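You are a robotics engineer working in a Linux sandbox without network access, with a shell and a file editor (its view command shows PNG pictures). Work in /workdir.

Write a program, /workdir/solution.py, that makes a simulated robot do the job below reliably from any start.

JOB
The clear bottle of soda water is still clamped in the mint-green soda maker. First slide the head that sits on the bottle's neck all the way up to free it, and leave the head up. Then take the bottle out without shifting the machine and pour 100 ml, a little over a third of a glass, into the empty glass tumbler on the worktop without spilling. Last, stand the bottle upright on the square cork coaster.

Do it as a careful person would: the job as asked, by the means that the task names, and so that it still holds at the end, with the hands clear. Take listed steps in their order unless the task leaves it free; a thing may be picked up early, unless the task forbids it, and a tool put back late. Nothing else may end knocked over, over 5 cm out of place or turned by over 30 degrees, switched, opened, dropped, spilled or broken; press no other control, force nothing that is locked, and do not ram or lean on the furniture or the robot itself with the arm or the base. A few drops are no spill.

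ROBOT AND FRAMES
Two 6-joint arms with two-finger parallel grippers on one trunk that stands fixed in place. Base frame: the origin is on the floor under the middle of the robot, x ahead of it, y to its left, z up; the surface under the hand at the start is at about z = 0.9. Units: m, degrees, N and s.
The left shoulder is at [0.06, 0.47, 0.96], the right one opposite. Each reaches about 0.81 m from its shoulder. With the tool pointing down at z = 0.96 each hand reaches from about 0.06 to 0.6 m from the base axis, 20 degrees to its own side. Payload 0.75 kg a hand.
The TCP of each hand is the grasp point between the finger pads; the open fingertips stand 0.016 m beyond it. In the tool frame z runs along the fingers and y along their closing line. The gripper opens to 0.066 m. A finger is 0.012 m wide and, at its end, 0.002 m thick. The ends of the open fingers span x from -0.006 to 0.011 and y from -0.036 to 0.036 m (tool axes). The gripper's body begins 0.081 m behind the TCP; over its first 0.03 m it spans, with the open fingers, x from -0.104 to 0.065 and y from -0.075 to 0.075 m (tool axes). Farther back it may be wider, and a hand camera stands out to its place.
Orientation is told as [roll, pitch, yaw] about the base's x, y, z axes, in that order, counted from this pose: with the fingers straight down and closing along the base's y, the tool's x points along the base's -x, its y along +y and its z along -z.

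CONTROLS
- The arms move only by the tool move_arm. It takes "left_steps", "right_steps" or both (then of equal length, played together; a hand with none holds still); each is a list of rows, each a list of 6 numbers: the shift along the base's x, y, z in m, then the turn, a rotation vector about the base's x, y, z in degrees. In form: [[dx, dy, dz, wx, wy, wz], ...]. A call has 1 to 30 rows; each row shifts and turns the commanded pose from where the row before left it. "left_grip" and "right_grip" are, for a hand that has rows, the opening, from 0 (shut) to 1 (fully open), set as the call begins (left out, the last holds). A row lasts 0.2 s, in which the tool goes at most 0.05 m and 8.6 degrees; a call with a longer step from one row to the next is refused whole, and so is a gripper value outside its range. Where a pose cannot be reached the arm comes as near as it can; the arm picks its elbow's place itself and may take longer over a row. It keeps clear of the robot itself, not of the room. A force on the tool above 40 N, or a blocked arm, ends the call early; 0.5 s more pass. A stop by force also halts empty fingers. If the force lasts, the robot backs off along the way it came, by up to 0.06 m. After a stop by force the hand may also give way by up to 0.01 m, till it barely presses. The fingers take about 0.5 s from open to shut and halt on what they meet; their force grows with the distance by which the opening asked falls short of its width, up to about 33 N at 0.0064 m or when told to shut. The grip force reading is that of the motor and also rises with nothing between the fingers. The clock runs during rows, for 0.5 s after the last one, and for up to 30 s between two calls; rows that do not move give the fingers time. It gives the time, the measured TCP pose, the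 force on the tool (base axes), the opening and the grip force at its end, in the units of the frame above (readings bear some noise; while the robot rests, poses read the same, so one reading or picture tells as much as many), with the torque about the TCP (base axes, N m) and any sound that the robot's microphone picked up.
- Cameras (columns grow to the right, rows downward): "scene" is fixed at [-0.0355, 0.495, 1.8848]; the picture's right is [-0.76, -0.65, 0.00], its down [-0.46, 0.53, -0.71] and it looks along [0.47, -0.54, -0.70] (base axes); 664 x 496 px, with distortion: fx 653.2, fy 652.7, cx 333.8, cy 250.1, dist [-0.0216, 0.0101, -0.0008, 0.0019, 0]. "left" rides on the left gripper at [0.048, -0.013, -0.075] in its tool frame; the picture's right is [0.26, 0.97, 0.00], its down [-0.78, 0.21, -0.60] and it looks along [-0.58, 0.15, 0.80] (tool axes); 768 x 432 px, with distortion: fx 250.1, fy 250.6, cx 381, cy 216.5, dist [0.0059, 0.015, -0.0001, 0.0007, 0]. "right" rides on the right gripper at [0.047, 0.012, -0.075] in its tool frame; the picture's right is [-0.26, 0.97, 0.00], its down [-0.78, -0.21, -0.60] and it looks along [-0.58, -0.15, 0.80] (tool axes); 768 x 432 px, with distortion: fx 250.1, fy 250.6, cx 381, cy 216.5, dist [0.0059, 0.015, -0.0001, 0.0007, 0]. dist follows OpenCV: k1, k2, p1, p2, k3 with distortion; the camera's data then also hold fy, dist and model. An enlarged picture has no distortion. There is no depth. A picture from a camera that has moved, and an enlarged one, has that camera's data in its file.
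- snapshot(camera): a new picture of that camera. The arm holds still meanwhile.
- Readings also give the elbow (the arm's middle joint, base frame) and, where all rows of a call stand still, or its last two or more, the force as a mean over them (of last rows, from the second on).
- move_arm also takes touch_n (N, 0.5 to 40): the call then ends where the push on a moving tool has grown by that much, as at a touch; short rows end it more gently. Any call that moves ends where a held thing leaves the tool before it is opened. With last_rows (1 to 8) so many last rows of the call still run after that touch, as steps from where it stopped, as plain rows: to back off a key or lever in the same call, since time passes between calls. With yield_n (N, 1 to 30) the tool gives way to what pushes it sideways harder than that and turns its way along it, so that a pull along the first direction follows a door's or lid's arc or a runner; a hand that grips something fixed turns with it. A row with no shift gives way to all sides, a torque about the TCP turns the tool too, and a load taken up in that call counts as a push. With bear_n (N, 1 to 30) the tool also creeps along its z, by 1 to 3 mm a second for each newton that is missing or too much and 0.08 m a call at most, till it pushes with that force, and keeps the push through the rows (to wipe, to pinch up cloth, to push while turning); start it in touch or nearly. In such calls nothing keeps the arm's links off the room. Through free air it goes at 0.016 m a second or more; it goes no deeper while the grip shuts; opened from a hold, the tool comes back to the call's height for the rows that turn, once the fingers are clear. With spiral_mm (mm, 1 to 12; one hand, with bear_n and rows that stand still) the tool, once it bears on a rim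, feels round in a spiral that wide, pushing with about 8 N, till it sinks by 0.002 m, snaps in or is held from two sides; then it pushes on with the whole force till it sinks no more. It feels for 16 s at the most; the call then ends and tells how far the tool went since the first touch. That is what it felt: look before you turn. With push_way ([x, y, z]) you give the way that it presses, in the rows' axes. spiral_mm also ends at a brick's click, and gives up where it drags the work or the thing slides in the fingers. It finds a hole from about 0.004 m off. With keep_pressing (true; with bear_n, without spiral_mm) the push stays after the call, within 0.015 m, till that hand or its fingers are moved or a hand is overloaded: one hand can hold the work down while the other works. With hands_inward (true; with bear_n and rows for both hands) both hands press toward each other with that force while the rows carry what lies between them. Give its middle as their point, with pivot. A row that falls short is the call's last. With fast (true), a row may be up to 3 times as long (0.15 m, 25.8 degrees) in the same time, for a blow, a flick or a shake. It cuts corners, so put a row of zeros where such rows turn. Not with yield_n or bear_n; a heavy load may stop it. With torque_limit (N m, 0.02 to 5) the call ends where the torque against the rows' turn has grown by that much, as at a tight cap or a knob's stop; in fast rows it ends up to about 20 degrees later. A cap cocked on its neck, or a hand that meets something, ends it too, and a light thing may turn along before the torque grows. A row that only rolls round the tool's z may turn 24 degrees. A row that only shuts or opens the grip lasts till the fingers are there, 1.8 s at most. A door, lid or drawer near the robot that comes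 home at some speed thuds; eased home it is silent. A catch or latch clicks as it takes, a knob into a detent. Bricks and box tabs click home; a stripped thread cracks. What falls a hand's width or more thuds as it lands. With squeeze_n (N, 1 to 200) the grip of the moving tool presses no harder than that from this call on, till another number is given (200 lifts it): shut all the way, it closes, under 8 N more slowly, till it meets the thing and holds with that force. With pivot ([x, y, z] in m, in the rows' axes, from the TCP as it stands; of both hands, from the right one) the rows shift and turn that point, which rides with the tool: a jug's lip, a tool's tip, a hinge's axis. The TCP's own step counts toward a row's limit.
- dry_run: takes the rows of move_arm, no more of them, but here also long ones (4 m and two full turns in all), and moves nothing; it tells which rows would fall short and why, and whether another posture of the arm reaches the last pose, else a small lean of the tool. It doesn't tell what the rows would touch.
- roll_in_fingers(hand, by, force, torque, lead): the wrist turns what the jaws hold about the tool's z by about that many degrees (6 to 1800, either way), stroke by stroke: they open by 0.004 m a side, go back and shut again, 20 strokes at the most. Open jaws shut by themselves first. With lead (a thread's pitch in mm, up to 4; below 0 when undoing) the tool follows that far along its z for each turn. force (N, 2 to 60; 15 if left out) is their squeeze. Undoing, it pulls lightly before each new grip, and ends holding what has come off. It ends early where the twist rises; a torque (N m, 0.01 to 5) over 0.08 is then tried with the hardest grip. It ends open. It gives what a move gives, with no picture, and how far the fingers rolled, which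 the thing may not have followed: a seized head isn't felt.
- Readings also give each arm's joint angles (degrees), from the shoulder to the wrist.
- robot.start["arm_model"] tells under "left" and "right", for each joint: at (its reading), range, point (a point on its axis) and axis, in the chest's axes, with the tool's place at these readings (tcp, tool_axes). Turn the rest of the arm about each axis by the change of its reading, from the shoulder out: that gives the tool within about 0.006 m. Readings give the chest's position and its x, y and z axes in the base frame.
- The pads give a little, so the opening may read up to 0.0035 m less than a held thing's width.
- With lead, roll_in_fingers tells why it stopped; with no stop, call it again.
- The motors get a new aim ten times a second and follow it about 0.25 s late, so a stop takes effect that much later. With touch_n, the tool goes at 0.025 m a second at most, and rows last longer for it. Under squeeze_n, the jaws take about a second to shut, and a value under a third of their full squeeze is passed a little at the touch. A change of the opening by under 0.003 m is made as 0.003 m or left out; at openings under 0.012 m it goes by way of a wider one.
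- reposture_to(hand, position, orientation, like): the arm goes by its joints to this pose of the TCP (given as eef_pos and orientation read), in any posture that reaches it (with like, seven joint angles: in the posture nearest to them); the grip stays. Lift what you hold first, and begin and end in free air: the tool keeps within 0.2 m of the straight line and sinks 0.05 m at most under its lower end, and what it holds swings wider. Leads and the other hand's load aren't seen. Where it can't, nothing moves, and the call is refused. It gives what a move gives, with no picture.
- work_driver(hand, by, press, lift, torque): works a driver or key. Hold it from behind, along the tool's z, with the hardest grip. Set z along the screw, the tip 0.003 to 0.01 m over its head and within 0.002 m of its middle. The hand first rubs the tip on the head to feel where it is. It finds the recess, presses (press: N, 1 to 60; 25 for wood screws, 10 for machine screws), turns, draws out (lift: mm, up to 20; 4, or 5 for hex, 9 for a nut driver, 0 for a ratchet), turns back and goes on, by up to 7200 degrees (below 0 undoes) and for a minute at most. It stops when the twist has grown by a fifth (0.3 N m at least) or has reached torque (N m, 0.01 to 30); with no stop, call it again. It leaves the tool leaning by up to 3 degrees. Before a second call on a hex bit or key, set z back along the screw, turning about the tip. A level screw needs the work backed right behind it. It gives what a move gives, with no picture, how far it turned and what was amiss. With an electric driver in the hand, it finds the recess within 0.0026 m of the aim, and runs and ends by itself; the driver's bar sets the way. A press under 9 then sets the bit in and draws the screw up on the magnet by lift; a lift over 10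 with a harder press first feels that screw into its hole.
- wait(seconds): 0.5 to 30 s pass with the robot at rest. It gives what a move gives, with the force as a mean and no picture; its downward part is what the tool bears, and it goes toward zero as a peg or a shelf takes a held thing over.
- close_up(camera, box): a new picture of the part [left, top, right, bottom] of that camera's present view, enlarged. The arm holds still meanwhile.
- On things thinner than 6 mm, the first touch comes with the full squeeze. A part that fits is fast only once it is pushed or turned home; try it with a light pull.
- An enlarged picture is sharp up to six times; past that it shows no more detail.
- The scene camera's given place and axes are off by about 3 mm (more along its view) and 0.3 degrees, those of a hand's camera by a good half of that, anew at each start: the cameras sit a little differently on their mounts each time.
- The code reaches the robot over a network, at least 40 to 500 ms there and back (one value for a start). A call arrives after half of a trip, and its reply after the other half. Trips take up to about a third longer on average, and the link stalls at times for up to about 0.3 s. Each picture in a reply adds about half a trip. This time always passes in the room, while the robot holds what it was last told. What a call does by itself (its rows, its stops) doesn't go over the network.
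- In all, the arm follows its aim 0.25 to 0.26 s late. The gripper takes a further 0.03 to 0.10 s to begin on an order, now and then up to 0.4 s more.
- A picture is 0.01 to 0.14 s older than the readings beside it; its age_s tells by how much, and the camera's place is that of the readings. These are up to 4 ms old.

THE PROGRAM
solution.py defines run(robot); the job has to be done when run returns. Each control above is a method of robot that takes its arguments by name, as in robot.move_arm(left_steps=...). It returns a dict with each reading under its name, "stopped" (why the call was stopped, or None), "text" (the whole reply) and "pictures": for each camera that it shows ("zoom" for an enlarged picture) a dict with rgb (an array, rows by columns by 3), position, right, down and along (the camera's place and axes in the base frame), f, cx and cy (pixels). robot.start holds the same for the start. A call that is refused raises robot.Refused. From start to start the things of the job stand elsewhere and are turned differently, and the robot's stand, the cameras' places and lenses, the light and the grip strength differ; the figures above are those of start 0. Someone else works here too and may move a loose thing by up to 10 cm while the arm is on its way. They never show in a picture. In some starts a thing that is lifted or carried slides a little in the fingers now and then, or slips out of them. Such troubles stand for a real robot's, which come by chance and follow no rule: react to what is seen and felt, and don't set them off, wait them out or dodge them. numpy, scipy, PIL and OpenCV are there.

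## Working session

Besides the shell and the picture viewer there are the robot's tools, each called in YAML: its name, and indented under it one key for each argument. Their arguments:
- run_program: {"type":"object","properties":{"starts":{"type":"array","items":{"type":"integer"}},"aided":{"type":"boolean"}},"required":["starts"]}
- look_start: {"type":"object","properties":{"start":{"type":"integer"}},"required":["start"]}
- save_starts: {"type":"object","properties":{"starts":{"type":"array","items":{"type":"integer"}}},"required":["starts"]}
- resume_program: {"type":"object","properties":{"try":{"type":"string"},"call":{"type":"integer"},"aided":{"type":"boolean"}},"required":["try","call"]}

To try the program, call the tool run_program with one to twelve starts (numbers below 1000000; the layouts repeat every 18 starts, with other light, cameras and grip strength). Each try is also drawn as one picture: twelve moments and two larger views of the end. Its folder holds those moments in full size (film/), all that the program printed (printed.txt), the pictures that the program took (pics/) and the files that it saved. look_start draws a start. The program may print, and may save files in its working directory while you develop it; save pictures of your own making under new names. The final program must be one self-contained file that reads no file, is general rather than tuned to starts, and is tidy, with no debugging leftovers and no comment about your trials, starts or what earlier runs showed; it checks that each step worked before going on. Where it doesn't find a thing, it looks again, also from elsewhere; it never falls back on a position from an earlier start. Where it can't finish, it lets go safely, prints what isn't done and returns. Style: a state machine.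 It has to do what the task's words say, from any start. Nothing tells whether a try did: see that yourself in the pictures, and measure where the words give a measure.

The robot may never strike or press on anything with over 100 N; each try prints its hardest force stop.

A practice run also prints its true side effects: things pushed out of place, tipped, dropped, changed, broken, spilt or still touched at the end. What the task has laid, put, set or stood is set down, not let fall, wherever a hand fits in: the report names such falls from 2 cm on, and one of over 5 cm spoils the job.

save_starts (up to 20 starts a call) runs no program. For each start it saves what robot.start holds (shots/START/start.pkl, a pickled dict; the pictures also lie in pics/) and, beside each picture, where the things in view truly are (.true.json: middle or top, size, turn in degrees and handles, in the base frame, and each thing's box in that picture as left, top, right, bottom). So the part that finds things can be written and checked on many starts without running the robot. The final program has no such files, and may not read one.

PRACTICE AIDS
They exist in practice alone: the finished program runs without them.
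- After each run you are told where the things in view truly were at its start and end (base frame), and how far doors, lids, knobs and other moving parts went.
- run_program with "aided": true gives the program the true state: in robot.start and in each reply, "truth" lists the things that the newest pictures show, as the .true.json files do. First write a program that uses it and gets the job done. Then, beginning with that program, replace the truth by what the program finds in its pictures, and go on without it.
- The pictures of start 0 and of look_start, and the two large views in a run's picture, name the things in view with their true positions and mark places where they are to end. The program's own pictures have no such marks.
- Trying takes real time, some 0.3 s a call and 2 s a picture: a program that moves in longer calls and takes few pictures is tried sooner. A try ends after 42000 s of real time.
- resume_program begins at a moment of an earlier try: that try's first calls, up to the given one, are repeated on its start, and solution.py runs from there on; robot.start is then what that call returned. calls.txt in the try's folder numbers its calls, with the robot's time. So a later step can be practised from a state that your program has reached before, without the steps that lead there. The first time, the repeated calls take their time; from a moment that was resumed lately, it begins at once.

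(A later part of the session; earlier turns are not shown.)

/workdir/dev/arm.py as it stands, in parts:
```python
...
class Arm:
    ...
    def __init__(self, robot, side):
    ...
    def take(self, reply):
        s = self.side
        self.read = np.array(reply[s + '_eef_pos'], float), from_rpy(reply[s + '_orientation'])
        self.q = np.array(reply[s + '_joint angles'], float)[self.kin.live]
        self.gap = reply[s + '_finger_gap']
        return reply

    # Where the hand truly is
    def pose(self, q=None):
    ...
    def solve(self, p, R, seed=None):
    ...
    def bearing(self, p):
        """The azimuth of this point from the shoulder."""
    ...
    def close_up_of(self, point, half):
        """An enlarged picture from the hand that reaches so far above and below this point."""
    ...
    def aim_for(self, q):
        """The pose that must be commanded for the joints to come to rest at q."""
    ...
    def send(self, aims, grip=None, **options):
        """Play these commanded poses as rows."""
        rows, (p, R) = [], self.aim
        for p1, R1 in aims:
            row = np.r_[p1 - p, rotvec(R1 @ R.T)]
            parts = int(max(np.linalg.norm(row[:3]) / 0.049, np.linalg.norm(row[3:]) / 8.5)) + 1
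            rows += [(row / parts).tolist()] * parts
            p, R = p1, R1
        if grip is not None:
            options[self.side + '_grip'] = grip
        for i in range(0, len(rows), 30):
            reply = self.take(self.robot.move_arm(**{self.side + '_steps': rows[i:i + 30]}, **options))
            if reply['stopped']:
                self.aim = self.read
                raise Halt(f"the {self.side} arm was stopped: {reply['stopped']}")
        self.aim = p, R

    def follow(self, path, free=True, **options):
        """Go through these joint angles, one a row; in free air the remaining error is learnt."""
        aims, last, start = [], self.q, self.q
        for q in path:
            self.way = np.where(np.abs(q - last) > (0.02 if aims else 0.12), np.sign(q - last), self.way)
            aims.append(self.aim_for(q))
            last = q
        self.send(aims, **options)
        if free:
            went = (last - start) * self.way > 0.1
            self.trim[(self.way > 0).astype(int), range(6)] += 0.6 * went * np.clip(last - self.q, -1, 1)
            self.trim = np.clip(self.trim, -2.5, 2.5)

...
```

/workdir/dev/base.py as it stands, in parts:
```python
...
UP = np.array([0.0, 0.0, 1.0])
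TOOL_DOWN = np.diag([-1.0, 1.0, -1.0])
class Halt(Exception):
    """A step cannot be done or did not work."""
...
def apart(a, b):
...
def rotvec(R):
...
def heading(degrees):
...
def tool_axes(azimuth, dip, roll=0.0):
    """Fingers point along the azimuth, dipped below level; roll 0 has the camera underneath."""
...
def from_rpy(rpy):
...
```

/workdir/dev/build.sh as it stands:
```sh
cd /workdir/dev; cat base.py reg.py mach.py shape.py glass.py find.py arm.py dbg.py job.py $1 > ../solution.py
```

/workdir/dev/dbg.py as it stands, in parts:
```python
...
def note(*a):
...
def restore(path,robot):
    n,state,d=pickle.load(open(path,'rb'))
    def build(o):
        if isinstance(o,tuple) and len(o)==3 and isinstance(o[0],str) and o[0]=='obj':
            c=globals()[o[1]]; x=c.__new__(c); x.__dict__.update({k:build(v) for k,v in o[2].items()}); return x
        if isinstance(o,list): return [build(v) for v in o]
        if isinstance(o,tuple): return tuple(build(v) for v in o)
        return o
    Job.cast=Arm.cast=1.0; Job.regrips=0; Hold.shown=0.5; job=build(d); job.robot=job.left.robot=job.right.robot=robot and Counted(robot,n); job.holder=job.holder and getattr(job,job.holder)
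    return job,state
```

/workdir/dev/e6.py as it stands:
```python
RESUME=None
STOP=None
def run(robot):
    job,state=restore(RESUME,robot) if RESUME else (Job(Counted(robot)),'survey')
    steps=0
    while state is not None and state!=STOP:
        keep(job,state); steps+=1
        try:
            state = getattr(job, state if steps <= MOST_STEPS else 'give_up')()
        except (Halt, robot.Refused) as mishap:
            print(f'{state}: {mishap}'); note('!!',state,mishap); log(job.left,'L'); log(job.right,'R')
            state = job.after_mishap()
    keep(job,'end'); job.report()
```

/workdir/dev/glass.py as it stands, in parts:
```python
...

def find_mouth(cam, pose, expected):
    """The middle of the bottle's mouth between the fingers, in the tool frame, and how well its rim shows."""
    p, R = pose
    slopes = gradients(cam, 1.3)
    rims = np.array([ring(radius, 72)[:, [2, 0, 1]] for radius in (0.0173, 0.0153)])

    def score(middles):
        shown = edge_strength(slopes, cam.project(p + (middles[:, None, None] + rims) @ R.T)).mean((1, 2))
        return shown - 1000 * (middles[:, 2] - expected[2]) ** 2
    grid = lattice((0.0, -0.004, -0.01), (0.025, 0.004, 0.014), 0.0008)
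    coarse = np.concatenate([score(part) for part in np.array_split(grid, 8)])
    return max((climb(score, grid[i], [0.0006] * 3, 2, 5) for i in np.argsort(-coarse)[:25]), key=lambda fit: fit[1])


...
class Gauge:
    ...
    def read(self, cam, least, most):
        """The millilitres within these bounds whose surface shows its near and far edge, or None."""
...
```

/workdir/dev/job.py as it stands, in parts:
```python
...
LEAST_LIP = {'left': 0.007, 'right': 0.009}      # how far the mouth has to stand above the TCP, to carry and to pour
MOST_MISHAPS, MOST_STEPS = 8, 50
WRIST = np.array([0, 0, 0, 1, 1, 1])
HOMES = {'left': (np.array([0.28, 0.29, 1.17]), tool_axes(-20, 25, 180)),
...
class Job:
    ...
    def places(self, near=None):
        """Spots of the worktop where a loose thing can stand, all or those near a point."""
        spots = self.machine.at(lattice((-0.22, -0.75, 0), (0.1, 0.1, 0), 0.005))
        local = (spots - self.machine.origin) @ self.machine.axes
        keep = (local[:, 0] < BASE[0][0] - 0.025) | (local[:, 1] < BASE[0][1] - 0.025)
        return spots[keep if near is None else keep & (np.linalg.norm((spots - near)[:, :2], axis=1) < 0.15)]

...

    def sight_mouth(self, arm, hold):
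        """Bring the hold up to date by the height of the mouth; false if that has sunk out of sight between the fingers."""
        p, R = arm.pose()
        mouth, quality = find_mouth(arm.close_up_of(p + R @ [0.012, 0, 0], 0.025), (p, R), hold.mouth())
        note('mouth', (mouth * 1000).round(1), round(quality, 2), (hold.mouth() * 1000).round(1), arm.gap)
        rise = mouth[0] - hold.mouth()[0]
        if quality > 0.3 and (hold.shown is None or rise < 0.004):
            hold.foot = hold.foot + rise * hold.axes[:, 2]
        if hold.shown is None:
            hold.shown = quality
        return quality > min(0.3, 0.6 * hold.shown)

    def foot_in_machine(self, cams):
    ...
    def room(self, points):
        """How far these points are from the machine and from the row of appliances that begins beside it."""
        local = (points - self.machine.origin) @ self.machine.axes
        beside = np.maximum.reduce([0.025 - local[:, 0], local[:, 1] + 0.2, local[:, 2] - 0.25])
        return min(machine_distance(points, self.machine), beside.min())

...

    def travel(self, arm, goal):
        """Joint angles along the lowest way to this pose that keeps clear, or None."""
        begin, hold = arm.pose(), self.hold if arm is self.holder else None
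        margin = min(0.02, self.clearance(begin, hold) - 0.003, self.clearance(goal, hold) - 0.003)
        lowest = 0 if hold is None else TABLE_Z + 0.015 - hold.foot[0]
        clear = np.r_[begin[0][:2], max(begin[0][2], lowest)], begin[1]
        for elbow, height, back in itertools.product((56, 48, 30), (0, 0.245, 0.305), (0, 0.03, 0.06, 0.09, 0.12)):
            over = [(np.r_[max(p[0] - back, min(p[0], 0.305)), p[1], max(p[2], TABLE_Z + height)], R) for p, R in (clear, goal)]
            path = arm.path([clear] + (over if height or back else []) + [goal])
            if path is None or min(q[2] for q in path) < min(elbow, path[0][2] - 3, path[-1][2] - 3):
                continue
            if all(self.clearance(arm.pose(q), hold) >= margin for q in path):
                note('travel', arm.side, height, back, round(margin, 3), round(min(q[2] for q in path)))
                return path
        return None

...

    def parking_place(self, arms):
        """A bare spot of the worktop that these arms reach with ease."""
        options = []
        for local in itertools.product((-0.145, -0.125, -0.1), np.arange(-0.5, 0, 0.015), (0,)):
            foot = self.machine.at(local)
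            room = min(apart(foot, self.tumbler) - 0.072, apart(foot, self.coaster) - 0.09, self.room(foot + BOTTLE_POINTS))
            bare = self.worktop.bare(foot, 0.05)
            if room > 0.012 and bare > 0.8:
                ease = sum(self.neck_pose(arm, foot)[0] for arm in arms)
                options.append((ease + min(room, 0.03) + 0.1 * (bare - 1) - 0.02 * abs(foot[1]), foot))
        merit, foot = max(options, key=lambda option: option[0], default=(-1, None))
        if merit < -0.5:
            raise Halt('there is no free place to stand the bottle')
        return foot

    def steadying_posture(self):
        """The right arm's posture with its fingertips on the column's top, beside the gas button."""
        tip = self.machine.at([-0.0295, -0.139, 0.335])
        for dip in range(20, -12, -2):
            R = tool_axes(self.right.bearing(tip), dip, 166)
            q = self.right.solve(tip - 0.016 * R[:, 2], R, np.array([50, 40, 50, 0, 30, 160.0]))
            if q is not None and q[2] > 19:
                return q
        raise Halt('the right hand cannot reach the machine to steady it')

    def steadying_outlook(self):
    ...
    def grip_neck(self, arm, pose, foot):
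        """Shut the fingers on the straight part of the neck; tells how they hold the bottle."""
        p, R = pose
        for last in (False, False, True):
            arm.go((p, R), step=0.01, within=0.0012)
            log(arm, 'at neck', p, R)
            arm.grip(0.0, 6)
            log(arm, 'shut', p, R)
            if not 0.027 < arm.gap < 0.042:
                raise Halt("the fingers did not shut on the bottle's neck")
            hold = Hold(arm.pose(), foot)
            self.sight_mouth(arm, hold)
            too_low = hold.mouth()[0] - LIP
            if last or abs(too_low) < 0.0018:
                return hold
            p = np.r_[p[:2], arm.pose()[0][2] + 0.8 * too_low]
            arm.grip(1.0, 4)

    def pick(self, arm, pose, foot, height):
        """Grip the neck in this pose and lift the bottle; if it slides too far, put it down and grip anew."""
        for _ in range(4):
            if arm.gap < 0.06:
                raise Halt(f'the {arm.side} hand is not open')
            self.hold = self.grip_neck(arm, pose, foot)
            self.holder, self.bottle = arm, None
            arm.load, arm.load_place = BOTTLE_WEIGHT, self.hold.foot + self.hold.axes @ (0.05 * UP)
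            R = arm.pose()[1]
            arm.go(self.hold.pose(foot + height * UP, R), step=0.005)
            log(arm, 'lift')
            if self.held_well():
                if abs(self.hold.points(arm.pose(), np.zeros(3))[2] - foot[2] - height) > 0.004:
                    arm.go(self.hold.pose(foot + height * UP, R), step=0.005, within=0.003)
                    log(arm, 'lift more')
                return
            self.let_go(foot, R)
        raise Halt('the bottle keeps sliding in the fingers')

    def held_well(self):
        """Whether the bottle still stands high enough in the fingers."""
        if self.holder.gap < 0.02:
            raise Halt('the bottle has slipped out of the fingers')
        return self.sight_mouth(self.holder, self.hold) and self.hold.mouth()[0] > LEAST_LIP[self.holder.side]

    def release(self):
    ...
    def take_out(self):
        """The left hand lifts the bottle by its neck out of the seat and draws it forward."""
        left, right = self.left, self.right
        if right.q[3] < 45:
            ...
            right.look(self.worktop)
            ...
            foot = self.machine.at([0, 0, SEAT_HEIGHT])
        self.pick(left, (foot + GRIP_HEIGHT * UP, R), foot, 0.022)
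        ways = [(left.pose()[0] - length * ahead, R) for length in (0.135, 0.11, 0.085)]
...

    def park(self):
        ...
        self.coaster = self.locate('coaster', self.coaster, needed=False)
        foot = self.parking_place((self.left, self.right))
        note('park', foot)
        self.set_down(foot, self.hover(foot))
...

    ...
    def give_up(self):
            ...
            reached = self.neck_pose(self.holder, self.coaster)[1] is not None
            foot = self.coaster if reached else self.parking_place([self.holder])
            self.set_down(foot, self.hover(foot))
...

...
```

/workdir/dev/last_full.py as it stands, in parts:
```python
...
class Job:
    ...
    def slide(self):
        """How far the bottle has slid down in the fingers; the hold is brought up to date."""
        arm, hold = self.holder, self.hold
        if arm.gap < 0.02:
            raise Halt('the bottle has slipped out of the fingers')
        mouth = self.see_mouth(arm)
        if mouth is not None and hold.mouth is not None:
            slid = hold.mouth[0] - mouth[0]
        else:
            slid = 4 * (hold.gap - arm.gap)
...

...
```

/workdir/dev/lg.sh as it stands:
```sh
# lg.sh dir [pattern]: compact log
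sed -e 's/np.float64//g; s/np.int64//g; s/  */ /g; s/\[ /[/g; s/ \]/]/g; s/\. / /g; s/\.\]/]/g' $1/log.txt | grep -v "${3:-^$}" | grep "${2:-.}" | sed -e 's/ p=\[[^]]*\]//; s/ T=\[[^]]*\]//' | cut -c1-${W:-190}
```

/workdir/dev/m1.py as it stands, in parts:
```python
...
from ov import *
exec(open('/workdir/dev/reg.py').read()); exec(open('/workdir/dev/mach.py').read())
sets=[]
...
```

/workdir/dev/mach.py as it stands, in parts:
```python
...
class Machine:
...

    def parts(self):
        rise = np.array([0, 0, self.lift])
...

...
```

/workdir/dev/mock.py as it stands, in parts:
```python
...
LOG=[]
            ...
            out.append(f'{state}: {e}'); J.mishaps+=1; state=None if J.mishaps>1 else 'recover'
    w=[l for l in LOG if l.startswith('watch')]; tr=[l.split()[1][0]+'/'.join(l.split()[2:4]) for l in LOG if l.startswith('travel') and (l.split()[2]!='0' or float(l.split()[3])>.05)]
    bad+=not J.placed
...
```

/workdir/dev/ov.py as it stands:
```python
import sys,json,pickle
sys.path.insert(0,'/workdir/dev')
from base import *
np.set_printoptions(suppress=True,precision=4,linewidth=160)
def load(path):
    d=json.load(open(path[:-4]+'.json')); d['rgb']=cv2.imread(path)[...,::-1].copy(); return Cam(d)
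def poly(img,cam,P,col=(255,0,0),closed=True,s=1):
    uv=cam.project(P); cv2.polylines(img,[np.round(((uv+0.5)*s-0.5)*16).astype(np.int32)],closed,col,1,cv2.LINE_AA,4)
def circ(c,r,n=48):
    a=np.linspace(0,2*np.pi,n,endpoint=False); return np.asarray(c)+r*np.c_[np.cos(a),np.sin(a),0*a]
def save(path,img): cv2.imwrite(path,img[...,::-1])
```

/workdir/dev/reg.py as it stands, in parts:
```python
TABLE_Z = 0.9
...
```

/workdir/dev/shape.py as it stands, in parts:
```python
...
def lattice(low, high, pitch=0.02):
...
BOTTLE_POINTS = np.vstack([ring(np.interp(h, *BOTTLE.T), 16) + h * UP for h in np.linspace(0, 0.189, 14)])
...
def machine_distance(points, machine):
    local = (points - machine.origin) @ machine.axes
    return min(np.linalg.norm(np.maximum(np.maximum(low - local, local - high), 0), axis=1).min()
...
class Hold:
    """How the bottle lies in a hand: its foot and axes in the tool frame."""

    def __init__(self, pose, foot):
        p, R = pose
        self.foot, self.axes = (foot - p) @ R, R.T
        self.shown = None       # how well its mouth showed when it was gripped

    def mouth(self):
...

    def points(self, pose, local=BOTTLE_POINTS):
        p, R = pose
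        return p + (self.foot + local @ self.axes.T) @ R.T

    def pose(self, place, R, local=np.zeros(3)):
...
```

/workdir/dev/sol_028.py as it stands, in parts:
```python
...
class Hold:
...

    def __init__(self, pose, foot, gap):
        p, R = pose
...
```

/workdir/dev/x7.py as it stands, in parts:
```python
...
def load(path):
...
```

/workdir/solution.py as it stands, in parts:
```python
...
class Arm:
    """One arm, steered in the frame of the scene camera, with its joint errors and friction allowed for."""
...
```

```bash
cd /workdir && cat dev/lib.py; cat > dev/y3.py <<'E'
exec(open('/workdir/dev/lib.py').read())
for d in sys.argv[1:]:
    for f in sorted(glob.glob(d+'/state_*.pkl'),key=lambda f:int(f.split('_')[-2 if f.split('_')[-2].isdigit() else -3])):
        n,state,o=pickle.load(open(f,'rb')); L=o[2]['left'][2]; R=o[2]['right'][2]
        print(n,state,'L',L['trim'][:,1:3].round(1).tolist(),L['trim'][:,4].round(1),'aim-read',((L['aim'][0]-L['read'][0])*1000).round(),'R',R['trim'][:,1:3].round(1).tolist(),((R['aim'][0]-R['read'][0])*1000).round())
E
python3 dev/y3.py runs/030_start7 runs/028_start0 2>&1 | cut -c1-200
```

```text
import sys,glob,os; sys.path.insert(0,'/workdir/dev')
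from ov import *
for f in ('reg','mach','shape','glass','find','arm'): exec(open(f'/workdir/dev/{f}.py').read())
def cam(d): c=Cam.__new__(Cam); c.__dict__.update(d); return c
0 survey L [[0.0, 0.0], [0.0, 0.0]] [0. 0.] aim-read [-0. -0.  4.] R [[0.0, 0.0], [0.0, 0.0]] [-1.  0.  4.]
14 raise_head L [[0.1, -0.1], [-0.0, -0.3]] [0.1 0. ] aim-read [-1.  2.  8.] R [[-0.0, -0.1], [0.1, -0.3]] [1. 2. 8.]
44 check_head L [[0.1, -0.3], [-0.0, -0.3]] [0.1 0. ] aim-read [-16.  10.  58.] R [[-0.6, 0.7], [-0.7, 0.4]] [  4.   6. -24.]
57 take_out L [[-0.0, -0.3], [-0.0, -0.4]] [ 0.1 -0.2] aim-read [-4.  4. 16.] R [[0.1, -0.6], [-0.3, -0.3]] [-0. -2.  5.]
79 recover L [[-0.1, -0.4], [-0.2, -0.3]] [-0.6 -0.6] aim-read [0. 0. 0.] R [[-0.2, -0.6], [-0.3, -0.2]] [-4. -3.  6.]
85 take_out L [[-0.0, -0.4], [-0.2, 0.1]] [-0.6 -1. ] aim-read [ 0.  2. -1.] R [[-0.2, -0.6], [-0.3, -0.2]] [-1. -1.  7.]
99 recover L [[0.4, 0.1], [0.7, 0.2]] [ 0.  -0.4] aim-read [0. 0. 0.] R [[-0.2, -0.6], [-0.3, -0.2]] [-1. -1.  7.]
105 take_out L [[0.3, 0.1], [0.7, 0.4]] [ 0.  -0.8] aim-read [0. 1. 0.] R [[-0.2, -0.6], [-0.3, -0.2]] [-2. -1.  8.]
132 recover L [[0.6, 0.4], [0.7, 0.3]] [ 0.1 -0.1] aim-read [0. 0. 0.] R [[-0.2, -0.6], [-0.3, -0.2]] [-2. -1.  8.]
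138 take_out L [[0.2, 0.4], [0.7, 0.4]] [ 0.1 -0.9] aim-read [ 0.  1. -2.] R [[-0.2, -0.6], [-0.3, -0.2]] [-2. -1.  8.]
151 park L [[0.6, 0.4], [0.8, 0.5]] [-0.  -0.7] aim-read [-3.  3.  7.] R [[-0.2, -0.6], [-0.3, -0.2]] [-2. -1.  8.]
164 pick_up L [[0.3, 0.2], [0.9, 0.5]] [-0.4 -0.9] aim-read [ 0.  2. -4.] R [[-0.2, -0.6], [-0.3, -0.2]] [-2. -1.  8.]
181 aim L [[0.3, 0.2], [0.9, 0.5]] [-0.4 -0.9] aim-read [ 0.  2. -4.] R [[-0.8, 0.4], [-1.0, 0.6]] [-6. -5. 46.]
187 pour L [[0.3, 0.1], [1.0, 0.5]] [-0.4 -0.9] aim-read [ 5. -4. -2.] R [[-0.8, 0.4], [-1.0, 0.6]] [-1.  1. 18.]
215 stand L [[0.3, 0.1], [1.0, 0.5]] [-0.4 -0.9] aim-read [ 5. -4. -2.] R [[-0.8, 0.5], [-1.0, 0.7]] [-5. -8. 32.]
225 check L [[0.2, 0.1], [1.0, 0.5]] [-0.4 -1. ] aim-read [ 1.  2. -0.] R [[-0.6, 0.5], [-1.0, 0.6]] [-3. -4. 14.]
229 end L [[0.2, 0.1], [1.0, 0.5]] [-0.4 -1. ] aim-read [ 1.  2. -0.] R [[-0.6, 0.5], [-1.0, 0.6]] [-3. -4. 14.]
0 survey L [[0.0, 0.0], [0.0, 0.0]] [0. 0.] aim-read [-0. -0.  4.] R [[0.0, 0.0], [0.0, 0.0]] [-1. -0.  4.]
14 raise_head L [[-0.1, -0.3], [0.0, -0.2]] [ 0.3 -0.3] aim-read [ 0.  5. 12.] R [[-0.0, 0.1], [-0.1, -0.3]] [1. 0. 8.]
32 check_head L [[-0.1, -0.0], [-0.2, -0.2]] [-0.  -0.3] aim-read [-13.  12.  49.] R [[0.2, -0.7], [0.2, -0.8]] [  3.   4. -13.]
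41 take_out L [[-0.1, -0.0], [-0.2, -0.1]] [-0.  -0.1] aim-read [-4.  8. 17.] R [[0.0, -0.3], [0.1, -0.6]] [-1.  1.  1.]
52 park L [[-0.3, -0.3], [-0.3, -0.1]] [-0.2 -0.5] aim-read [-3.  6. 19.] R [[-0.3, -0.3], [0.1, -0.3]] [-4. -5.  5.]
62 pick_up L [[-0.2, -0.0], [-0.3, -0.2]] [-0.2 -0.2] aim-read [0. 5. 4.] R [[-0.3, -0.3], [0.1, -0.3]] [-4. -5.  5.]
75 aim L [[-0.2, -0.0], [-0.3, -0.2]] [-0.2 -0.2] aim-read [0. 5. 4.] R [[-0.2, -0.2], [-0.4, -0.0]] [-2. -5. 36.]
82 recover L [[-0.1, -0.3], [-0.0, -0.2]] [0.1 0.2] aim-read [-1.  2.  5.] R [[-0.2, -0.2], [-0.4, -0.0]] [0. 0. 0.]
88 pick_up L [[-0.1, -0.3], [-0.0, -0.2]] [0.1 0.2] aim-read [-1.  1.  6.] R [[0.1, 0.4], [-0.4, 0.3]] [-1. -2.  4.]
107 aim L [[-0.1, -0.3], [-0.0, -0.2]] [0.1 0.2] aim-read [-1.  1.  6.] R [[0.6, 0.2], [0.8, 0.1]] [-1. -2. 22.]
112 pour L [[-0.1, 0.1], [-0.3, -0.2]] [0.1 0.2] aim-read [-1. -3. 11.] R [[0.6, 0.2], [0.9, 0.1]] [4. 3. 3.]
139 stand L [[-0.1, 0.1], [-0.3, -0.2]] [0.1 0.2] aim-read [-1. -3. 11.] R [[0.5, -0.2], [1.0, 0.5]] [-3. -5. 14.]
157 check L [[-0.5, -0.1], [-0.4, 0.1]] [-0.   0.2] aim-read [-2.  3.  6.] R [[0.1, 0.9], [1.0, 0.6]] [-2. -2.  3.]
161 end L [[-0.5, -0.1], [-0.4, 0.1]] [-0.   0.2] aim-read [-2.  3.  6.] R [[0.1, 0.9], [1.0, 0.6]] [-2. -2.  3.]
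```

```bash
cd /workdir && cp dev/job.py dev/job_031.py && cp dev/arm.py dev/arm_031.py && python3 - <<'E'
import re
def sub(f,a,b):
    s=open(f).read(); assert s.count(a)==1,(f,a,s.count(a)); open(f,'w').write(s.replace(a,b))
A='dev/arm.py'; J='dev/job.py'; G='dev/glass.py'; S='dev/shape.py'
sub(A,"""        s = self.side
        self.read = np.array(reply[s + '_eef_pos'], float), from_rpy(reply[s + '_orientation'])
        self.q = np.array(reply[s + '_joint angles'], float)[self.kin.live]
        self.gap = reply[s + '_finger_gap']
        return reply
""","""        self.q = np.array(reply[self.side + '_joint angles'], float)[self.kin.live]
        self.gap = reply[self.side + '_finger_gap']
        return reply
""")
sub(A,"""                self.aim = self.read
                raise Halt(f"the {self.side} arm was stopped: {reply['stopped']}")
        self.aim = p, R
""","""                self.abandon(f"was stopped: {reply['stopped']}")
        self.aim = p, R

    def abandon(self, why):
        \"\"\"Give up a move that has ended early; the next one is reckoned from where the arm rests.\"\"\"
        self.aim = self.aim_for(self.q)
        raise Halt(f'the {self.side} arm {why}')
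""")
sub(A,"""        self.send(aims, **options)
        if free:
""","""        self.send(aims, **options)
        if np.linalg.norm(self.pose()[0] - self.pose(last)[0]) > 0.035:
            self.abandon('fell short')
        if free:
""")
sub(G,"""def find_mouth(cam, pose, expected):
    \"\"\"The middle of the bottle's mouth between the fingers, in the tool frame, and how well its rim shows.\"\"\"
""","""def find_mouth(cam, pose, expected, highest):
    \"\"\"The middle of the bottle's mouth between the fingers, in the tool frame, and how well its rim shows.\"\"\"
""")
sub(G,"lattice((0.0, -0.004, -0.01), (0.025, 0.004, 0.014), 0.0008)","lattice((-0.008, -0.004, -0.01), (highest, 0.004, 0.014), 0.0008)")
sub(S,"""        self.shown = None       # how well its mouth showed when it was gripped
""","""        self.seen = False       # whether its mouth showed when it was gripped
        self.gap = gap          # of the fingers at that time
""")
sub(S,"    def __init__(self, pose, foot):","    def __init__(self, pose, foot, gap):")
sub(J,"""    def sight_mouth(self, arm, hold):
        \"\"\"Bring the hold up to date by the height of the mouth; false if that has sunk out of sight between the fingers.\"\"\"
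        p, R = arm.pose()
        mouth, quality = find_mouth(arm.close_up_of(p + R @ [0.012, 0, 0], 0.025), (p, R), hold.mouth())
        note('mouth', (mouth * 1000).round(1), round(quality, 2), (hold.mouth() * 1000).round(1), arm.gap)
        rise = mouth[0] - hold.mouth()[0]
        if quality > 0.3 and (hold.shown is None or rise < 0.004):
            hold.foot = hold.foot + rise * hold.axes[:, 2]
        if hold.shown is None:
            hold.shown = quality
        return quality > min(0.3, 0.6 * hold.shown)
""","""    def sight_mouth(self, arm, hold):
        \"\"\"Bring the hold up to date by the height of the mouth between the fingers; tells whether that shows.\"\"\"
        (p, R), before = arm.pose(), hold.mouth()
        highest = before[0] + (0.003 if hold.seen else 0.006)
        mouth, quality = find_mouth(arm.close_up_of(p + R @ [0.012, 0, 0], 0.025), (p, R), before, highest)
        note('mouth', (mouth * 1000).round(1), round(quality, 2), (before * 1000).round(1), arm.gap)
        if quality < 0.23:
            return False
        hold.foot = hold.foot + (mouth[0] - before[0]) * hold.axes[:, 2]
        return True
""")
sub(J,"""            hold = Hold(arm.pose(), foot)
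            self.sight_mouth(arm, hold)
""","""            hold = Hold(arm.pose(), foot, arm.gap)
            hold.seen = self.sight_mouth(arm, hold)
""")
sub(J,"""        if self.holder.gap < 0.02:
            raise Halt('the bottle has slipped out of the fingers')
        return self.sight_mouth(self.holder, self.hold) and self.hold.mouth()[0] > LEAST_LIP[self.holder.side]
""","""        arm, hold = self.holder, self.hold
        if arm.gap < 0.02:
            raise Halt('the bottle has slipped out of the fingers')
        if self.sight_mouth(arm, hold):
            return hold.mouth()[0] > LEAST_LIP[arm.side]
        return not hold.seen and hold.gap - arm.gap < 0.0015
""")
sub(J,"""    def travel(self, arm, goal):
        \"\"\"Joint angles along the lowest way to this pose that keeps clear, or None.\"\"\"
""","""    def rounds(self, begin, goal):
        \"\"\"Ways round the tumbler with the bottle just above the worktop; one that leads beyond its edge comes last.\"\"\"
        first, last = (self.hold.points(pose, np.zeros(3)) for pose in (begin, goal))
        spin = np.radians(rotvec(goal[1] @ begin[1].T))
        overhang = ((self.tumbler - self.machine.origin) @ self.machine.axes)[0] - 0.1 < WORKTOP_EDGE
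        for side, height in itertools.product((0, 180) if overhang else (180, 0), (0.02, 0.045)):
            feet = [self.tumbler + 0.1 * heading(side + angle) + height * UP for angle in (-45, 0, 45)]
            shares = [(foot[1] - first[1]) / (last[1] - first[1] + 1e-9) for foot in feet]
            yield [self.hold.pose(feet[i], Rot.from_rotvec(shares[i] * spin).as_matrix() @ begin[1])
                   for i in np.argsort(shares) if 0 < shares[i] < 1]

    def travel(self, arm, goal):
        \"\"\"Joint angles along the lowest way to this pose that keeps clear, or None.\"\"\"
""")
sub(J,"""        for elbow, height, back in itertools.product((56, 48, 30), (0, 0.245, 0.305), (0, 0.03, 0.06, 0.09, 0.12)):
            over = [(np.r_[max(p[0] - back, min(p[0], 0.305)), p[1], max(p[2], TABLE_Z + height)], R) for p, R in (clear, goal)]
            path = arm.path([clear] + (over if height or back else []) + [goal])
""","""        ways = [[]] + ([] if hold is None else list(self.rounds(clear, goal)))
        for height, back in itertools.product(TABLE_Z + np.array([0, 0.245, 0.305]), (0, 0.03, 0.06, 0.09, 0.12)):
            ways.append([(np.r_[max(p[0] - back, min(p[0], 0.305)), p[1], max(p[2], height)], R) for p, R in (clear, goal)])
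        for elbow, way in itertools.product((56, 48, 30), ways):
            path = arm.path([clear, *way, goal])
""")
sub(J,"""                note('travel', arm.side, height, back, round(margin, 3), round(min(q[2] for q in path)))
""","""                note('travel', arm.side, [w is way for w in ways].index(True), round(margin, 3), round(min(q[2] for q in path)), hold and (np.array([hold.points(arm.pose(q), np.zeros(3)) - self.machine.origin for q in path]) * [-1, 0, 1]).max(0).round(3))
""")
sub(J,"""    def parking_place(self, arms):
        \"\"\"A bare spot of the worktop that these arms reach with ease.\"\"\"
        options = []
""","""    def parking_place(self, urgent):
        \"\"\"A bare spot of the worktop for the bottle: one that both arms reach with ease or, if it is urgent, a near one.\"\"\"
        arms, here = [self.holder] if urgent else [self.left, self.right], self.hold.points(self.holder.pose(), np.zeros(3))
        options = []
""")
sub(J,"""                options.append((ease + min(room, 0.03) + 0.1 * (bare - 1) - 0.02 * abs(foot[1]), foot))
""","""                far = 0.3 * apart(foot, here) if urgent else 0.02 * abs(foot[1])
                options.append((ease + min(room, 0.03) + 0.1 * (bare - 1) - far, foot))
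""")
sub(J,"""        for dip in range(20, -12, -2):
            R = tool_axes(self.right.bearing(tip), dip, 166)
            q = self.right.solve(tip - 0.016 * R[:, 2], R, np.array([50, 40, 50, 0, 30, 160.0]))
            if q is not None and q[2] > 19:
                return q
        raise Halt('the right hand cannot reach the machine to steady it')
""","""        axes = [tool_axes(self.right.bearing(tip), dip, 166) for dip in range(20, -12, -2)]
        postures = [self.right.solve(tip - 0.016 * R[:, 2], R, np.array([50, 40, 50, 0, 30, 160.0])) for R in axes]
        postures = [q for q in postures if q is not None and q[2] > 19]
        if not postures:
            raise Halt('the right hand cannot reach the machine to steady it')
        return max(postures, key=lambda q: min(q[2], 2 * q[4], 40))
""")
sub(J,"""        \"\"\"The right arm's posture with its fingertips on the column's top, beside the gas button.\"\"\"""",
"""        \"\"\"The right arm's posture, elbow and wrist well bent, with its fingertips on the column's top beside the gas button.\"\"\"""")
sub(J,"""        foot = self.parking_place((self.left, self.right))
""","""        foot = self.parking_place(urgent=not self.held_well())
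""")
sub(J,"self.parking_place([self.holder])","self.parking_place(urgent=True)")
sub(J,"foot, 0.022)","foot, 0.019)")
sub(J,"MOST_MISHAPS, MOST_STEPS = 8, 50\n","WORKTOP_EDGE = -0.205       # in the machine's frame\nMOST_MISHAPS, MOST_STEPS = 8, 50\n")
sub('dev/mock.py',"""tr=[l.split()[1][0]+'/'.join(l.split()[2:4]) for l in LOG if l.startswith('travel') and (l.split()[2]!='0' or float(l.split()[3])>.05)]""","""tr=[l.split()[1][0]+l.split()[2]+' '+' '.join(l.split()[5:]).replace('0. ','') for l in LOG if l.startswith('travel') and l.split()[2]!='0']""")
sub('dev/dbg.py',"Hold.shown=0.5;","Hold.seen=True; Hold.gap=0.034;")
E
grep -n "from_rpy\|\.read\b" dev/{base,reg,mach,shape,glass,find,arm,job}.py; sh dev/build.sh e6.py; time python3 dev/mock.py 18 2>&1 | cut -c1-200
```

```text
dev/base.py:44:def from_rpy(rpy):
dev/job.py:427:            seen = gauge.read(cam, self.poured - 6, self.poured + 65)
dev/job.py:588:                self.poured = gauge.read(gauge.steadied(self.glimpse()), self.poured - 50, self.poured + 50) or self.poured
0 [-0.04 -0.25] True ml 97 az 0 -35  q3 100 ['r2 [ 0.141 -0.045]']  3s
1 [-0.17 -0.15] True ml 96 az 10 -35  q3 61 ['l3 [ 0.267 -0.034]']  2s
2 [-0.08 -0.24] True ml 96 az 0 -35  q3 75 ['l1 [ 0.182 -0.035]']  2s
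3 [-0.07 -0.25] True ml 97 az 0 -35  q3 70 ['r1 [ 0.167 -0.021]']  2s
4 [-0.04 -0.25] True ml 97 az 0 -35  q3 102 ['r1 [ 0.143 -0.021]']  2s
5 [-0.13 -0.15] True ml 99 az 0 -35  q3 76 ['r3 [ 0.228 -0.021]']  2s
6 [-0.13 -0.25] True ml 98 az 0 -35  q3 72 ['r3 [ 0.228 -0.021]']  2s
7 [-0.04 -0.31] True ml 101 az 0 -35  q3 85 ['r1 [ 0.145 -0.021]']  2s
8 [-0.14 -0.22] True ml 98 az 0 -35  q3 84 ['r3 [ 0.237 -0.021]']  2s
9 [-0.14 -0.29] True ml 100 az 0 -35  q3 105 ['r3 [ 0.241 -0.021]']  2s
10 [-0.12 -0.2 ] True ml 97 az 0 -35  q3 62 ['l3 [ 0.22 -0.035]']  2s
11 [-0.17 -0.2 ] True ml 99 az 0 -35  q3 67 ['l15 [ 0.145 -0.129]']  2s
12 [-0.05 -0.27] True ml 99 az 0 -35  q3 105 ['r1 [ 0.145 -0.021]']  2s
13 [-0.09 -0.28] True ml 100 az 0 -35  q3 105 ['r1 [ 0.189 -0.021]']  2s
14 [-0.15 -0.15] True ml 97 az 0 -35  q3 63 ['l3 [ 0.248 -0.034]']  2s
15 [-0.16 -0.17] True ml 99 az 0 -35  q3 67 ['r3 [ 0.257 -0.021]']  2s
16 [-0.12 -0.16] True ml 97 az 0 -35  q3 80 ['l3 [ 0.218 -0.034]']  2s
17 [-0.07 -0.23] True ml 99 az 0 -35  q3 100 ['r1 [ 0.165 -0.021]']  2s
failed 0
real	0m42.298s
user	0m42.231s
sys	0m0.242s
```

```bash
cd /workdir && python3 - <<'E'
def sub(f,a,b):
    s=open(f).read(); assert s.count(a)==1,(f,a,s.count(a)); open(f,'w').write(s.replace(a,b))
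J='dev/job.py'
s=open(J).read(); i=s.index('    def rounds('); j=s.index('    def travel(')
s=s[:i]+'''    def rounds(self, begin, goal):
        """Ways round the tumbler that keep the bottle low over the worktop."""
        first, last = (self.hold.foot_at(pose) for pose in (begin, goal))
        spin = np.radians(rotvec(goal[1] @ begin[1].T))
        for height, side in itertools.product((0.02, 0.049), (180, 0)):
            feet = np.array([self.tumbler + 0.1 * heading(side + angle) + height * UP for angle in (-45, 0, 45)])
            shares = (feet[:, 1] - first[1]) / (last[1] - first[1] + 1e-9)
            if self.machine.local(feet)[:, 0].min() > WORKTOP_EDGE:
                yield [self.hold.pose(feet[i], Rot.from_rotvec(shares[i] * spin).as_matrix() @ begin[1])
                       for i in np.argsort(shares) if 0 < shares[i] < 1]

'''+s[j:]
s=s.replace("(spots - self.machine.origin) @ self.machine.axes","self.machine.local(spots)").replace("(points - self.machine.origin) @ self.machine.axes","self.machine.local(points)")
s=s.replace("self.hold.points(self.holder.pose(), np.zeros(3))","self.hold.foot_at(self.holder.pose())").replace("self.hold.points(arm.pose(), np.zeros(3))","self.hold.foot_at(arm.pose())").replace("hold.points(arm.pose(q), np.zeros(3))","hold.foot_at(arm.pose(q))")
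open(J,'w').write(s)
sub('dev/shape.py',"(points - machine.origin) @ machine.axes","machine.local(points)")
sub('dev/shape.py',"""    def points(self, pose, local=BOTTLE_POINTS):
        p, R = pose
        return p + (self.foot + local @ self.axes.T) @ R.T
""","""    def foot_at(self, pose):
        return pose[0] + pose[1] @ self.foot

    def points(self, pose):
        return self.foot_at(pose) + BOTTLE_POINTS @ (pose[1] @ self.axes).T
""")
sub('dev/mach.py',"""    def parts(self):""","""    def local(self, points):
        return (points - self.origin) @ self.axes

    def parts(self):""")
sub('dev/base.py',"""def from_rpy(rpy):
    return Rot.from_euler('xyz', rpy, degrees=True).as_matrix() @ TOOL_DOWN


""","")
open('dev/lib.py','a').write("def from_rpy(rpy): return Rot.from_euler('xyz', rpy, degrees=True).as_matrix() @ TOOL_DOWN\n")
sub('dev/mock.py',".replace('0. ','')","")
E
grep -n "\.points(\|origin) @" dev/{mach,shape,find,job}.py | cut -c1-170; sh dev/build.sh e6.py; python3 dev/mock.py 18 2>&1 | cut -c1-200;  python3 dev/mock.py 36 tumbler 2>&1 | cut -c1-200
```

```text
dev/mach.py:41:        return (points - self.origin) @ self.axes
dev/shape.py:35:    return points if hold is None else np.vstack([points, hold.points(pose)])
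dev/job.py:77:                bottle = self.bottle + BOTTLE_POINTS if self.holder is None else self.hold.points(self.holder.pose())
0 [-0.04 -0.25] True ml 97 az 0 -35  q3 100 ['r3 [ 0.142 -0. 0.049]']  3s
1 [-0.17 -0.15] True ml 96 az 10 -35  q3 61 ['l13 [ 0.145 -0. 0.129]']  2s
2 [-0.08 -0.24] True ml 96 az 0 -35  q3 75 ['l1 [ 0.182 -0. 0.035]']  2s
3 [-0.07 -0.25] True ml 97 az 0 -35  q3 70 ['r1 [ 0.167 -0. 0.021]']  3s
4 [-0.04 -0.25] True ml 97 az 0 -35  q3 102 ['r1 [ 0.143 -0. 0.021]']  2s
5 [-0.13 -0.15] True ml 99 az 0 -35  q3 60 ['r13 [ 0.145 -0. 0.129]']  2s
6 [-0.13 -0.25] True ml 98 az 0 -35  q3 72 ['r6 [ 0.235 -0. 0.021]']  2s
7 [-0.04 -0.31] True ml 101 az 0 -35  q3 85 ['r1 [ 0.145 -0. 0.021]']  2s
8 [-0.14 -0.22] True ml 98 az 0 -35  q3 84 ['r6 [ 0.235 -0. 0.021]']  2s
9 [-0.14 -0.29] True ml 100 az 0 -35  q3 92 ['r13 [ 0.145 -0. 0.129]']  2s
10 [-0.12 -0.2 ] True ml 97 az 0 -35  q3 62 ['l6 [ 0.235 -0. 0.035]']  2s
11 [-0.17 -0.2 ] True ml 99 az 0 -35  q3 67 ['l13 [ 0.145 -0. 0.129]']  2s
12 [-0.05 -0.27] True ml 99 az 0 -35  q3 105 ['r1 [ 0.145 -0. 0.021]']  3s
13 [-0.09 -0.28] True ml 100 az 0 -35  q3 105 ['r1 [ 0.189 -0. 0.021]']  2s
14 [-0.15 -0.15] True ml 97 az 0 -35  q3 63 ['l7 [ 0.256 -0. 0.035]']  2s
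15 [-0.16 -0.17] True ml 99 az 0 -35  q3 67 ['r7 [ 0.252 -0. 0.021]']  2s
16 [-0.12 -0.16] True ml 97 az 0 -35  q3 80 ['l6 [ 0.235 -0. 0.035]']  2s
17 [-0.07 -0.23] True ml 99 az 0 -35  q3 100 ['r1 [ 0.165 -0. 0.021]']  2s
failed 0
failed 0
```

```bash
cd /workdir && sed -e "s#^RESUME=None#RESUME='/workdir/runs/033_start2000/state_50_check_head.pkl'#; s#^STOP=None#STOP='park'#; s#    steps=0#    steps=0; job.right.aim=job.right.aim_for(job.right.q)#" dev/e6.py > dev/e10.py && sh dev/build.sh e10.py && tail -12 solution.py
```

```text
STOP='park'
def run(robot):
    job,state=restore(RESUME,robot) if RESUME else (Job(Counted(robot)),'survey')
    steps=0; job.right.aim=job.right.aim_for(job.right.q)
    while state is not None and state!=STOP:
        keep(job,state); steps+=1
        try:
            state = getattr(job, state if steps <= MOST_STEPS else 'give_up')()
        except (Halt, robot.Refused) as mishap:
            print(f'{state}: {mishap}'); note('!!',state,mishap); log(job.left,'L'); log(job.right,'R')
            state = job.after_mishap()
    keep(job,'end'); job.report()
```

resume_program:
  try: "033_start2000"
  call: 50

```text
start 2000: the program ran to its end; ended at 119 s after 10 calls; force stops 11, the hardest at 40 N; side effects: none; picture: runs/036_start2000/film.png
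truly, at the start (base frame, m): soda maker head middle [0.511, 0.25, 1.139], slid to 0.055 (shut 0.0, open 0.055); soda bottle middle [0.511, 0.265, 1.01], turned 90.0 degrees; tumbler middle [0.428, 0.03, 0.95], turned -2.0 degrees; cork coaster middle [0.389, -0.271, 0.902], turned 58.0 degrees; kitchen scale tare button middle [0.374, 0.355, 0.919], slid to -0.0 (shut 0.0, open 0.002); kitchen scale middle [0.46, 0.41, 0.909], turned -90.0 degrees; sandwich press switch middle [0.529, -0.66, 0.928], turned to -7.0 degrees (shut -7.0, open 7.0); sandwich press plate middle [0.643, -0.55, 0.993], turned to -0.0 degrees (shut 0.0, open 100.0); soda gas button middle [0.511, 0.15, 1.234], slid to -0.0 (shut 0.0, open 0.003); soda maker middle [0.511, 0.215, 1.065], turned -180.0 degrees; stand mixer beater middle [0.55, 0.8, 1.031], turned to 0.0 degrees (shut 0.0, open 180.0); mixer bowl middle [0.55, 0.782, 1.016], turned -90.0 degrees; sandwich press middle [0.666, -0.55, 0.934], turned -90.0 degrees
truly, at the end (base frame, m): soda maker head middle [0.511, 0.252, 1.194], slid to 0.0 (shut 0.0, open 0.055); soda bottle middle [0.511, 0.267, 1.01], turned 91.0 degrees; tumbler middle [0.428, 0.03, 0.95], turned -2.0 degrees; cork coaster middle [0.389, -0.271, 0.902], turned 58.0 degrees; soda gas button middle [0.512, 0.152, 1.234], slid to -0.0 (shut 0.0, open 0.003); soda maker middle [0.511, 0.217, 1.065], turned -179.0 degrees; kitchen scale tare button middle [0.375, 0.356, 0.919], slid to -0.0 (shut 0.0, open 0.002); kitchen scale middle [0.46, 0.412, 0.909], turned -89.0 degrees; lid middle [0.75, 0.27, 1.034], turned -90.0 degrees; lid middle [0.75, 0.39, 1.034], turned -90.0 degrees; flakes jar middle [0.75, 0.27, 0.969], turned -90.0 degrees; slow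 cooker heat dial middle [0.543, -0.1, 0.952], turned to 210.0 degrees (shut 210.0, open 0.0); napkin drawer middle [0.498, 0.19, 0.749], slid to 0.0 (shut 0.0, open 0.35); slow cooker lid middle [0.673, -0.1, 1.105], turned -90.0 degrees; lentils jar middle [0.75, 0.39, 0.969], turned -90.0 degrees
truly, parts that move: soda maker head slides from 0 (shut) to 55 (open) mm: 55 at the start, -0 to 55 on the way, 0 at the end; kitchen scale tare button slides from 0 (shut) to 2 (open) mm: -0 at the start, -0 to -0 on the way, -0 at the end; sandwich press switch turns from -7 (shut) to 7 (open) degrees: -7 at the start, -7 to -7 on the way, -7 at the end; sandwich press plate turns from 0 (shut) to 100 (open) degrees: -0 at the start, -0 to -0 on the way, -0 at the end; soda gas button slides from 0 (shut) to 3 (open) mm: -0 at the start, -0 to -0 on the way, -0 at the end; stand mixer beater turns from 0 (shut) to 180 (open) degrees: 0 at the start, 0 to 0 on the way, 0 at the end; slow cooker heat dial turns from 210 (shut) to 0 (open) degrees: 210 at the start, 210 to 210 on the way, 210 at the end; napkin drawer slides from 0 (shut) to 350 (open) mm: 0 at the start, 0 to 0 on the way, 0 at the end
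check_head: the right arm was stopped: stopped in row 8 (right hand): the force on the tool passed its limit at 40 N (the readings are from after the stop); the commanded pose is now the measured one
check_head: the right arm was stopped: stopped in row 5 (right hand): the force on the tool passed its limit at 40 N (the readings are from after the stop); the commanded pose is now the measured one
check_head: the right arm was stopped: stopped in row 5 (right hand): the force on the tool passed its limit at 40 N (the readings are from after the stop); the commanded pose is now the measured one
check_head: the right arm was stopped: stopped in row 6 (right hand): the force on the tool passed its limit at 40 N (the readings are from after the stop); the commanded pose is now the measured one
check_head: the right arm was stopped: stopped in row 6 (right hand): the force on the tool passed its limit at 40 N (the readings are from after the stop); the commanded pose is now the measured one
check_head: the right arm was stopped: stopped in row 6 (right hand): the force on the tool passed its limit at 40 N (the readings are from after the stop); the commanded pose is now the measured one
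check_head: the right arm was stopped: stopped in row 5 (right hand): the force on the tool passed its limit at 40 N (the readings are from after the stop); the commanded pose is now the measured one
check_head: the right arm was stopped: stopped in row 5 (right hand): the force on the tool passed its limit at 40 N (the readings are from after the stop); the commanded pose is now the measured one
give_up: the right arm was stopped: stopped in row 6 (right hand): the force on the tool passed its limit at 40 N (the readings are from after the stop); the commanded pose is now the measured one
give_up: the right arm was stopped: stopped in row 6 (right hand): the force on the tool passed its limit at 40 N (the readings are from after the stop); the commanded pose is now the measured one
Not done: the head is not up; the bottle is not out of the machine; the tumbler holds 0 ml instead of 100; the bottle was not seen standing on the coaster.
```

```bash
cd /workdir; W=150 sh dev/lg.sh runs/036_start2000 '^R' | sed -e 's/ gap=[^ ]*//'; grep '^R' runs/036_start2000/log.txt | cut -c1-50; for d in runs/0{27,28,30}_*; do echo $(basename $d) $(W=200 sh dev/lg.sh $d '^Rpress\|^Roff' | sed -e 's/ t=[^ ]*//; s/ err=\[[^]]*\]//; s/ rot=\[[^]]*\]//; s/ gap=[^ ]*//; s/ B=.*//; s/ head=.*//' | head -2); done | cut -c1-170
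```

```text
R: t=104.4 q=[54 35 27 2 27 164] F=[-9 -12 -6]
R: t=106.0 q=[54 34 28 2 26 164] F=[-19 -27 -20]
R: t=107.6 q=[54 33 30 2 24 163] F=[-15 -20 -14]
R: t=109.2 q=[54 31 31 3 22 163] F=[-20 -24 -20]
R: t=110.9 q=[54 29 33 2 21 163] F=[-18 -23 -20]
R: t=112.6 q=[54 28 34 3 19 163] F=[-11 -14 -10]
R: t=114.2 q=[54 27 35 4 18 162] F=[-18 -24 -22]
R: t=115.8 q=[54 26 36 3 16 162] F=[-0 1 5]
R: t=117.5 q=[54 24 36 4 16 161] F=[-17 -22 -22]
R: t=119.2 q=[54 23 37 3 14 163] F=[-16 -17 -19]
R: t=104.4 p=[0.4574 0.0923 1.3166] q=[ 54.  35.  
R: t=106.0 p=[0.4556 0.0901 1.322 ] q=[ 54.  34.  
R: t=107.6 p=[0.4526 0.0867 1.3301] q=[ 54.  33.  
R: t=109.2 p=[0.4483 0.0794 1.3449] q=[ 54.  31.  
R: t=110.9 p=[0.4437 0.072  1.3604] q=[ 54.  29.  
R: t=112.6 p=[0.4393 0.0658 1.3734] q=[ 54.  28.  
R: t=114.2 p=[0.4353 0.0599 1.3828] q=[ 54.  27.  
R: t=115.8 p=[0.4316 0.0538 1.395 ] q=[ 54.  26.  
R: t=117.5 p=[0.4255 0.0467 1.4078] q=[ 54.  24.  
R: t=119.2 p=[0.4215 0.0408 1.4179] q=[ 54.  23.  
027_start11 Rpress: q=[53 50 20 -4 11 170] F=[3 10 18] Roff: q=[53 47 19 -5 11 171] F=[3 7 -5]
027_start12 Rpress: q=[50 20 53 -2 36 168] F=[-4 -5 6] Roff: q=[50 18 52 -2 37 168] F=[3 3 -5]
027_start14
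027_start15 Rpress: q=[48 33 32 -3 45 167] F=[-10 -11 -3] Roff: q=[48 31 30 -3 45 167] F=[17 17 11]
027_start17 Rpress: q=[50 19 55 0 34 164] F=[-3 -5 10] Roff: q=[50 17 54 0 33 164] F=[4 1 -7]
027_start2 Rpress: q=[54 42 25 1 32 164] F=[11 18 25] Roff: q=[54 40 23 1 32 164] F=[8 11 0]
027_start24 Rpress: q=[52 46 23 0 17 169] F=[-4 -2 6] Roff: q=[52 44 23 -2 17 170] F=[5 9 -3]
027_start28 Rpress: q=[51 47 22 4 15 163] F=[4 2 20] Roff: q=[51 45 20 3 17 165] F=[7 9 -1]
027_start3 Rpress: q=[53 48 24 -5 13 165] F=[-1 -0 12] Roff: q=[53 46 21 -4 14 164] F=[1 3 -5]
027_start4 Rpress: q=[49 21 52 3 37 168] F=[-15 -13 -0] Roff: q=[49 19 52 2 36 168] F=[1 -0 -8]
027_start5 Rpress: q=[50 21 52 -1 37 169] F=[-10 -10 -2] Roff: q=[50 19 51 -1 37 169] F=[4 5 -4]
027_start9 Rpress: q=[51 20 53 -2 37 165] F=[-14 -15 -4] Roff: q=[51 18 52 -2 36 166] F=[-2 -2 -11]
028_start0 Rpress: q=[49 19 55 2 34 168] F=[-8 -10 5] Roff: q=[49 17 54 2 34 167] F=[1 -2 -11]
028_start1 Rpress: q=[55 41 25 -1 32 167] F=[2 4 16] Roff: q=[55 39 24 -2 32 168] F=[11 14 6]
028_start10 Rpress: q=[51 45 27 3 12 163] F=[-16 -15 3] Roff: q=[51 43 27 3 12 162] F=[1 -0 -9]
028_start11 Rpress: q=[53 48 23 -4 9 170] F=[8 17 21] Roff: q=[53 45 24 -4 8 169] F=[13 27 8]
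028_start14 Rpress: q=[49 40 26 1 33 168] F=[11 11 22] Roff: q=[49 38 26 2 33 168] F=[21 23 11]
028_start15 Rpress: q=[48 33 32 -4 45 168] F=[5 7 18] Roff: q=[48 31 30 -5 46 168] F=[1 1 -7]
028_start16 Rpress: q=[48 36 26 -4 50 168] F=[-7 -9 -2] Roff: q=[48 34 26 -4 51 168] F=[3 4 -4]
028_start17 Rpress: q=[50 20 54 0 33 164] F=[4 4 19] Roff: q=[50 17 54 0 33 164] F=[4 6 -3]
028_start28 Rpress: q=[51 46 24 4 14 162] F=[1 1 20] Roff: q=[51 45 22 3 16 163] F=[10 13 1]
028_start5 Rpress: q=[50 20 53 -1 36 169] F=[-5 -6 6] Roff: q=[50 18 52 -1 37 169] F=[5 5 -2]
028_start7 Rpress: q=[52 49 22 -2 10 169] F=[-14 -20 4] Roff: q=[52 46 22 -2 10 170] F=[8 16 1]
028_start8 Rpress: q=[47 30 37 -1 43 166] F=[-6 -7 3] Roff: q=[47 28 36 -1 43 166] F=[5 4 -2]
030_start0 Rpress: q=[50 20 54 1 34 168] F=[-13 -14 -6] Roff: q=[50 18 52 1 34 168] F=[3 4 -6]
030_start17 Rpress: q=[50 19 54 -0 34 164] F=[-2 -0 13] Roff: q=[50 17 54 -1 34 165] F=[7 10 2]
030_start19 Rpress: q=[55 42 23 -1 34 168] F=[-5 -4 8] Roff: q=[55 40 23 -1 32 168] F=[9 12 2]
030_start27 Rpress: q=[50 21 52 -1 37 165] F=[-14 -17 -6] Roff: q=[50 19 50 -1 37 164] F=[7 8 -0]
030_start29 Rpress: q=[53 48 22 -1 15 166] F=[-12 -18 2] Roff: q=[53 45 22 -3 14 168] F=[3 5 -4]
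030_start32 Rpress: q=[49 39 27 0 36 168] F=[8 9 22] Roff: q=[49 36 27 0 35 168] F=[13 14 6]
030_start5 Rpress: q=[50 20 53 -1 37 169] F=[-2 -1 14] Roff: q=[50 18 53 -1 36 169] F=[3 1 -8]
030_start7 Rpress: q=[52 49 22 1 10 166] F=[7 9 19] Roff: q=[52 46 21 -2 10 169] F=[3 3 -6]
```

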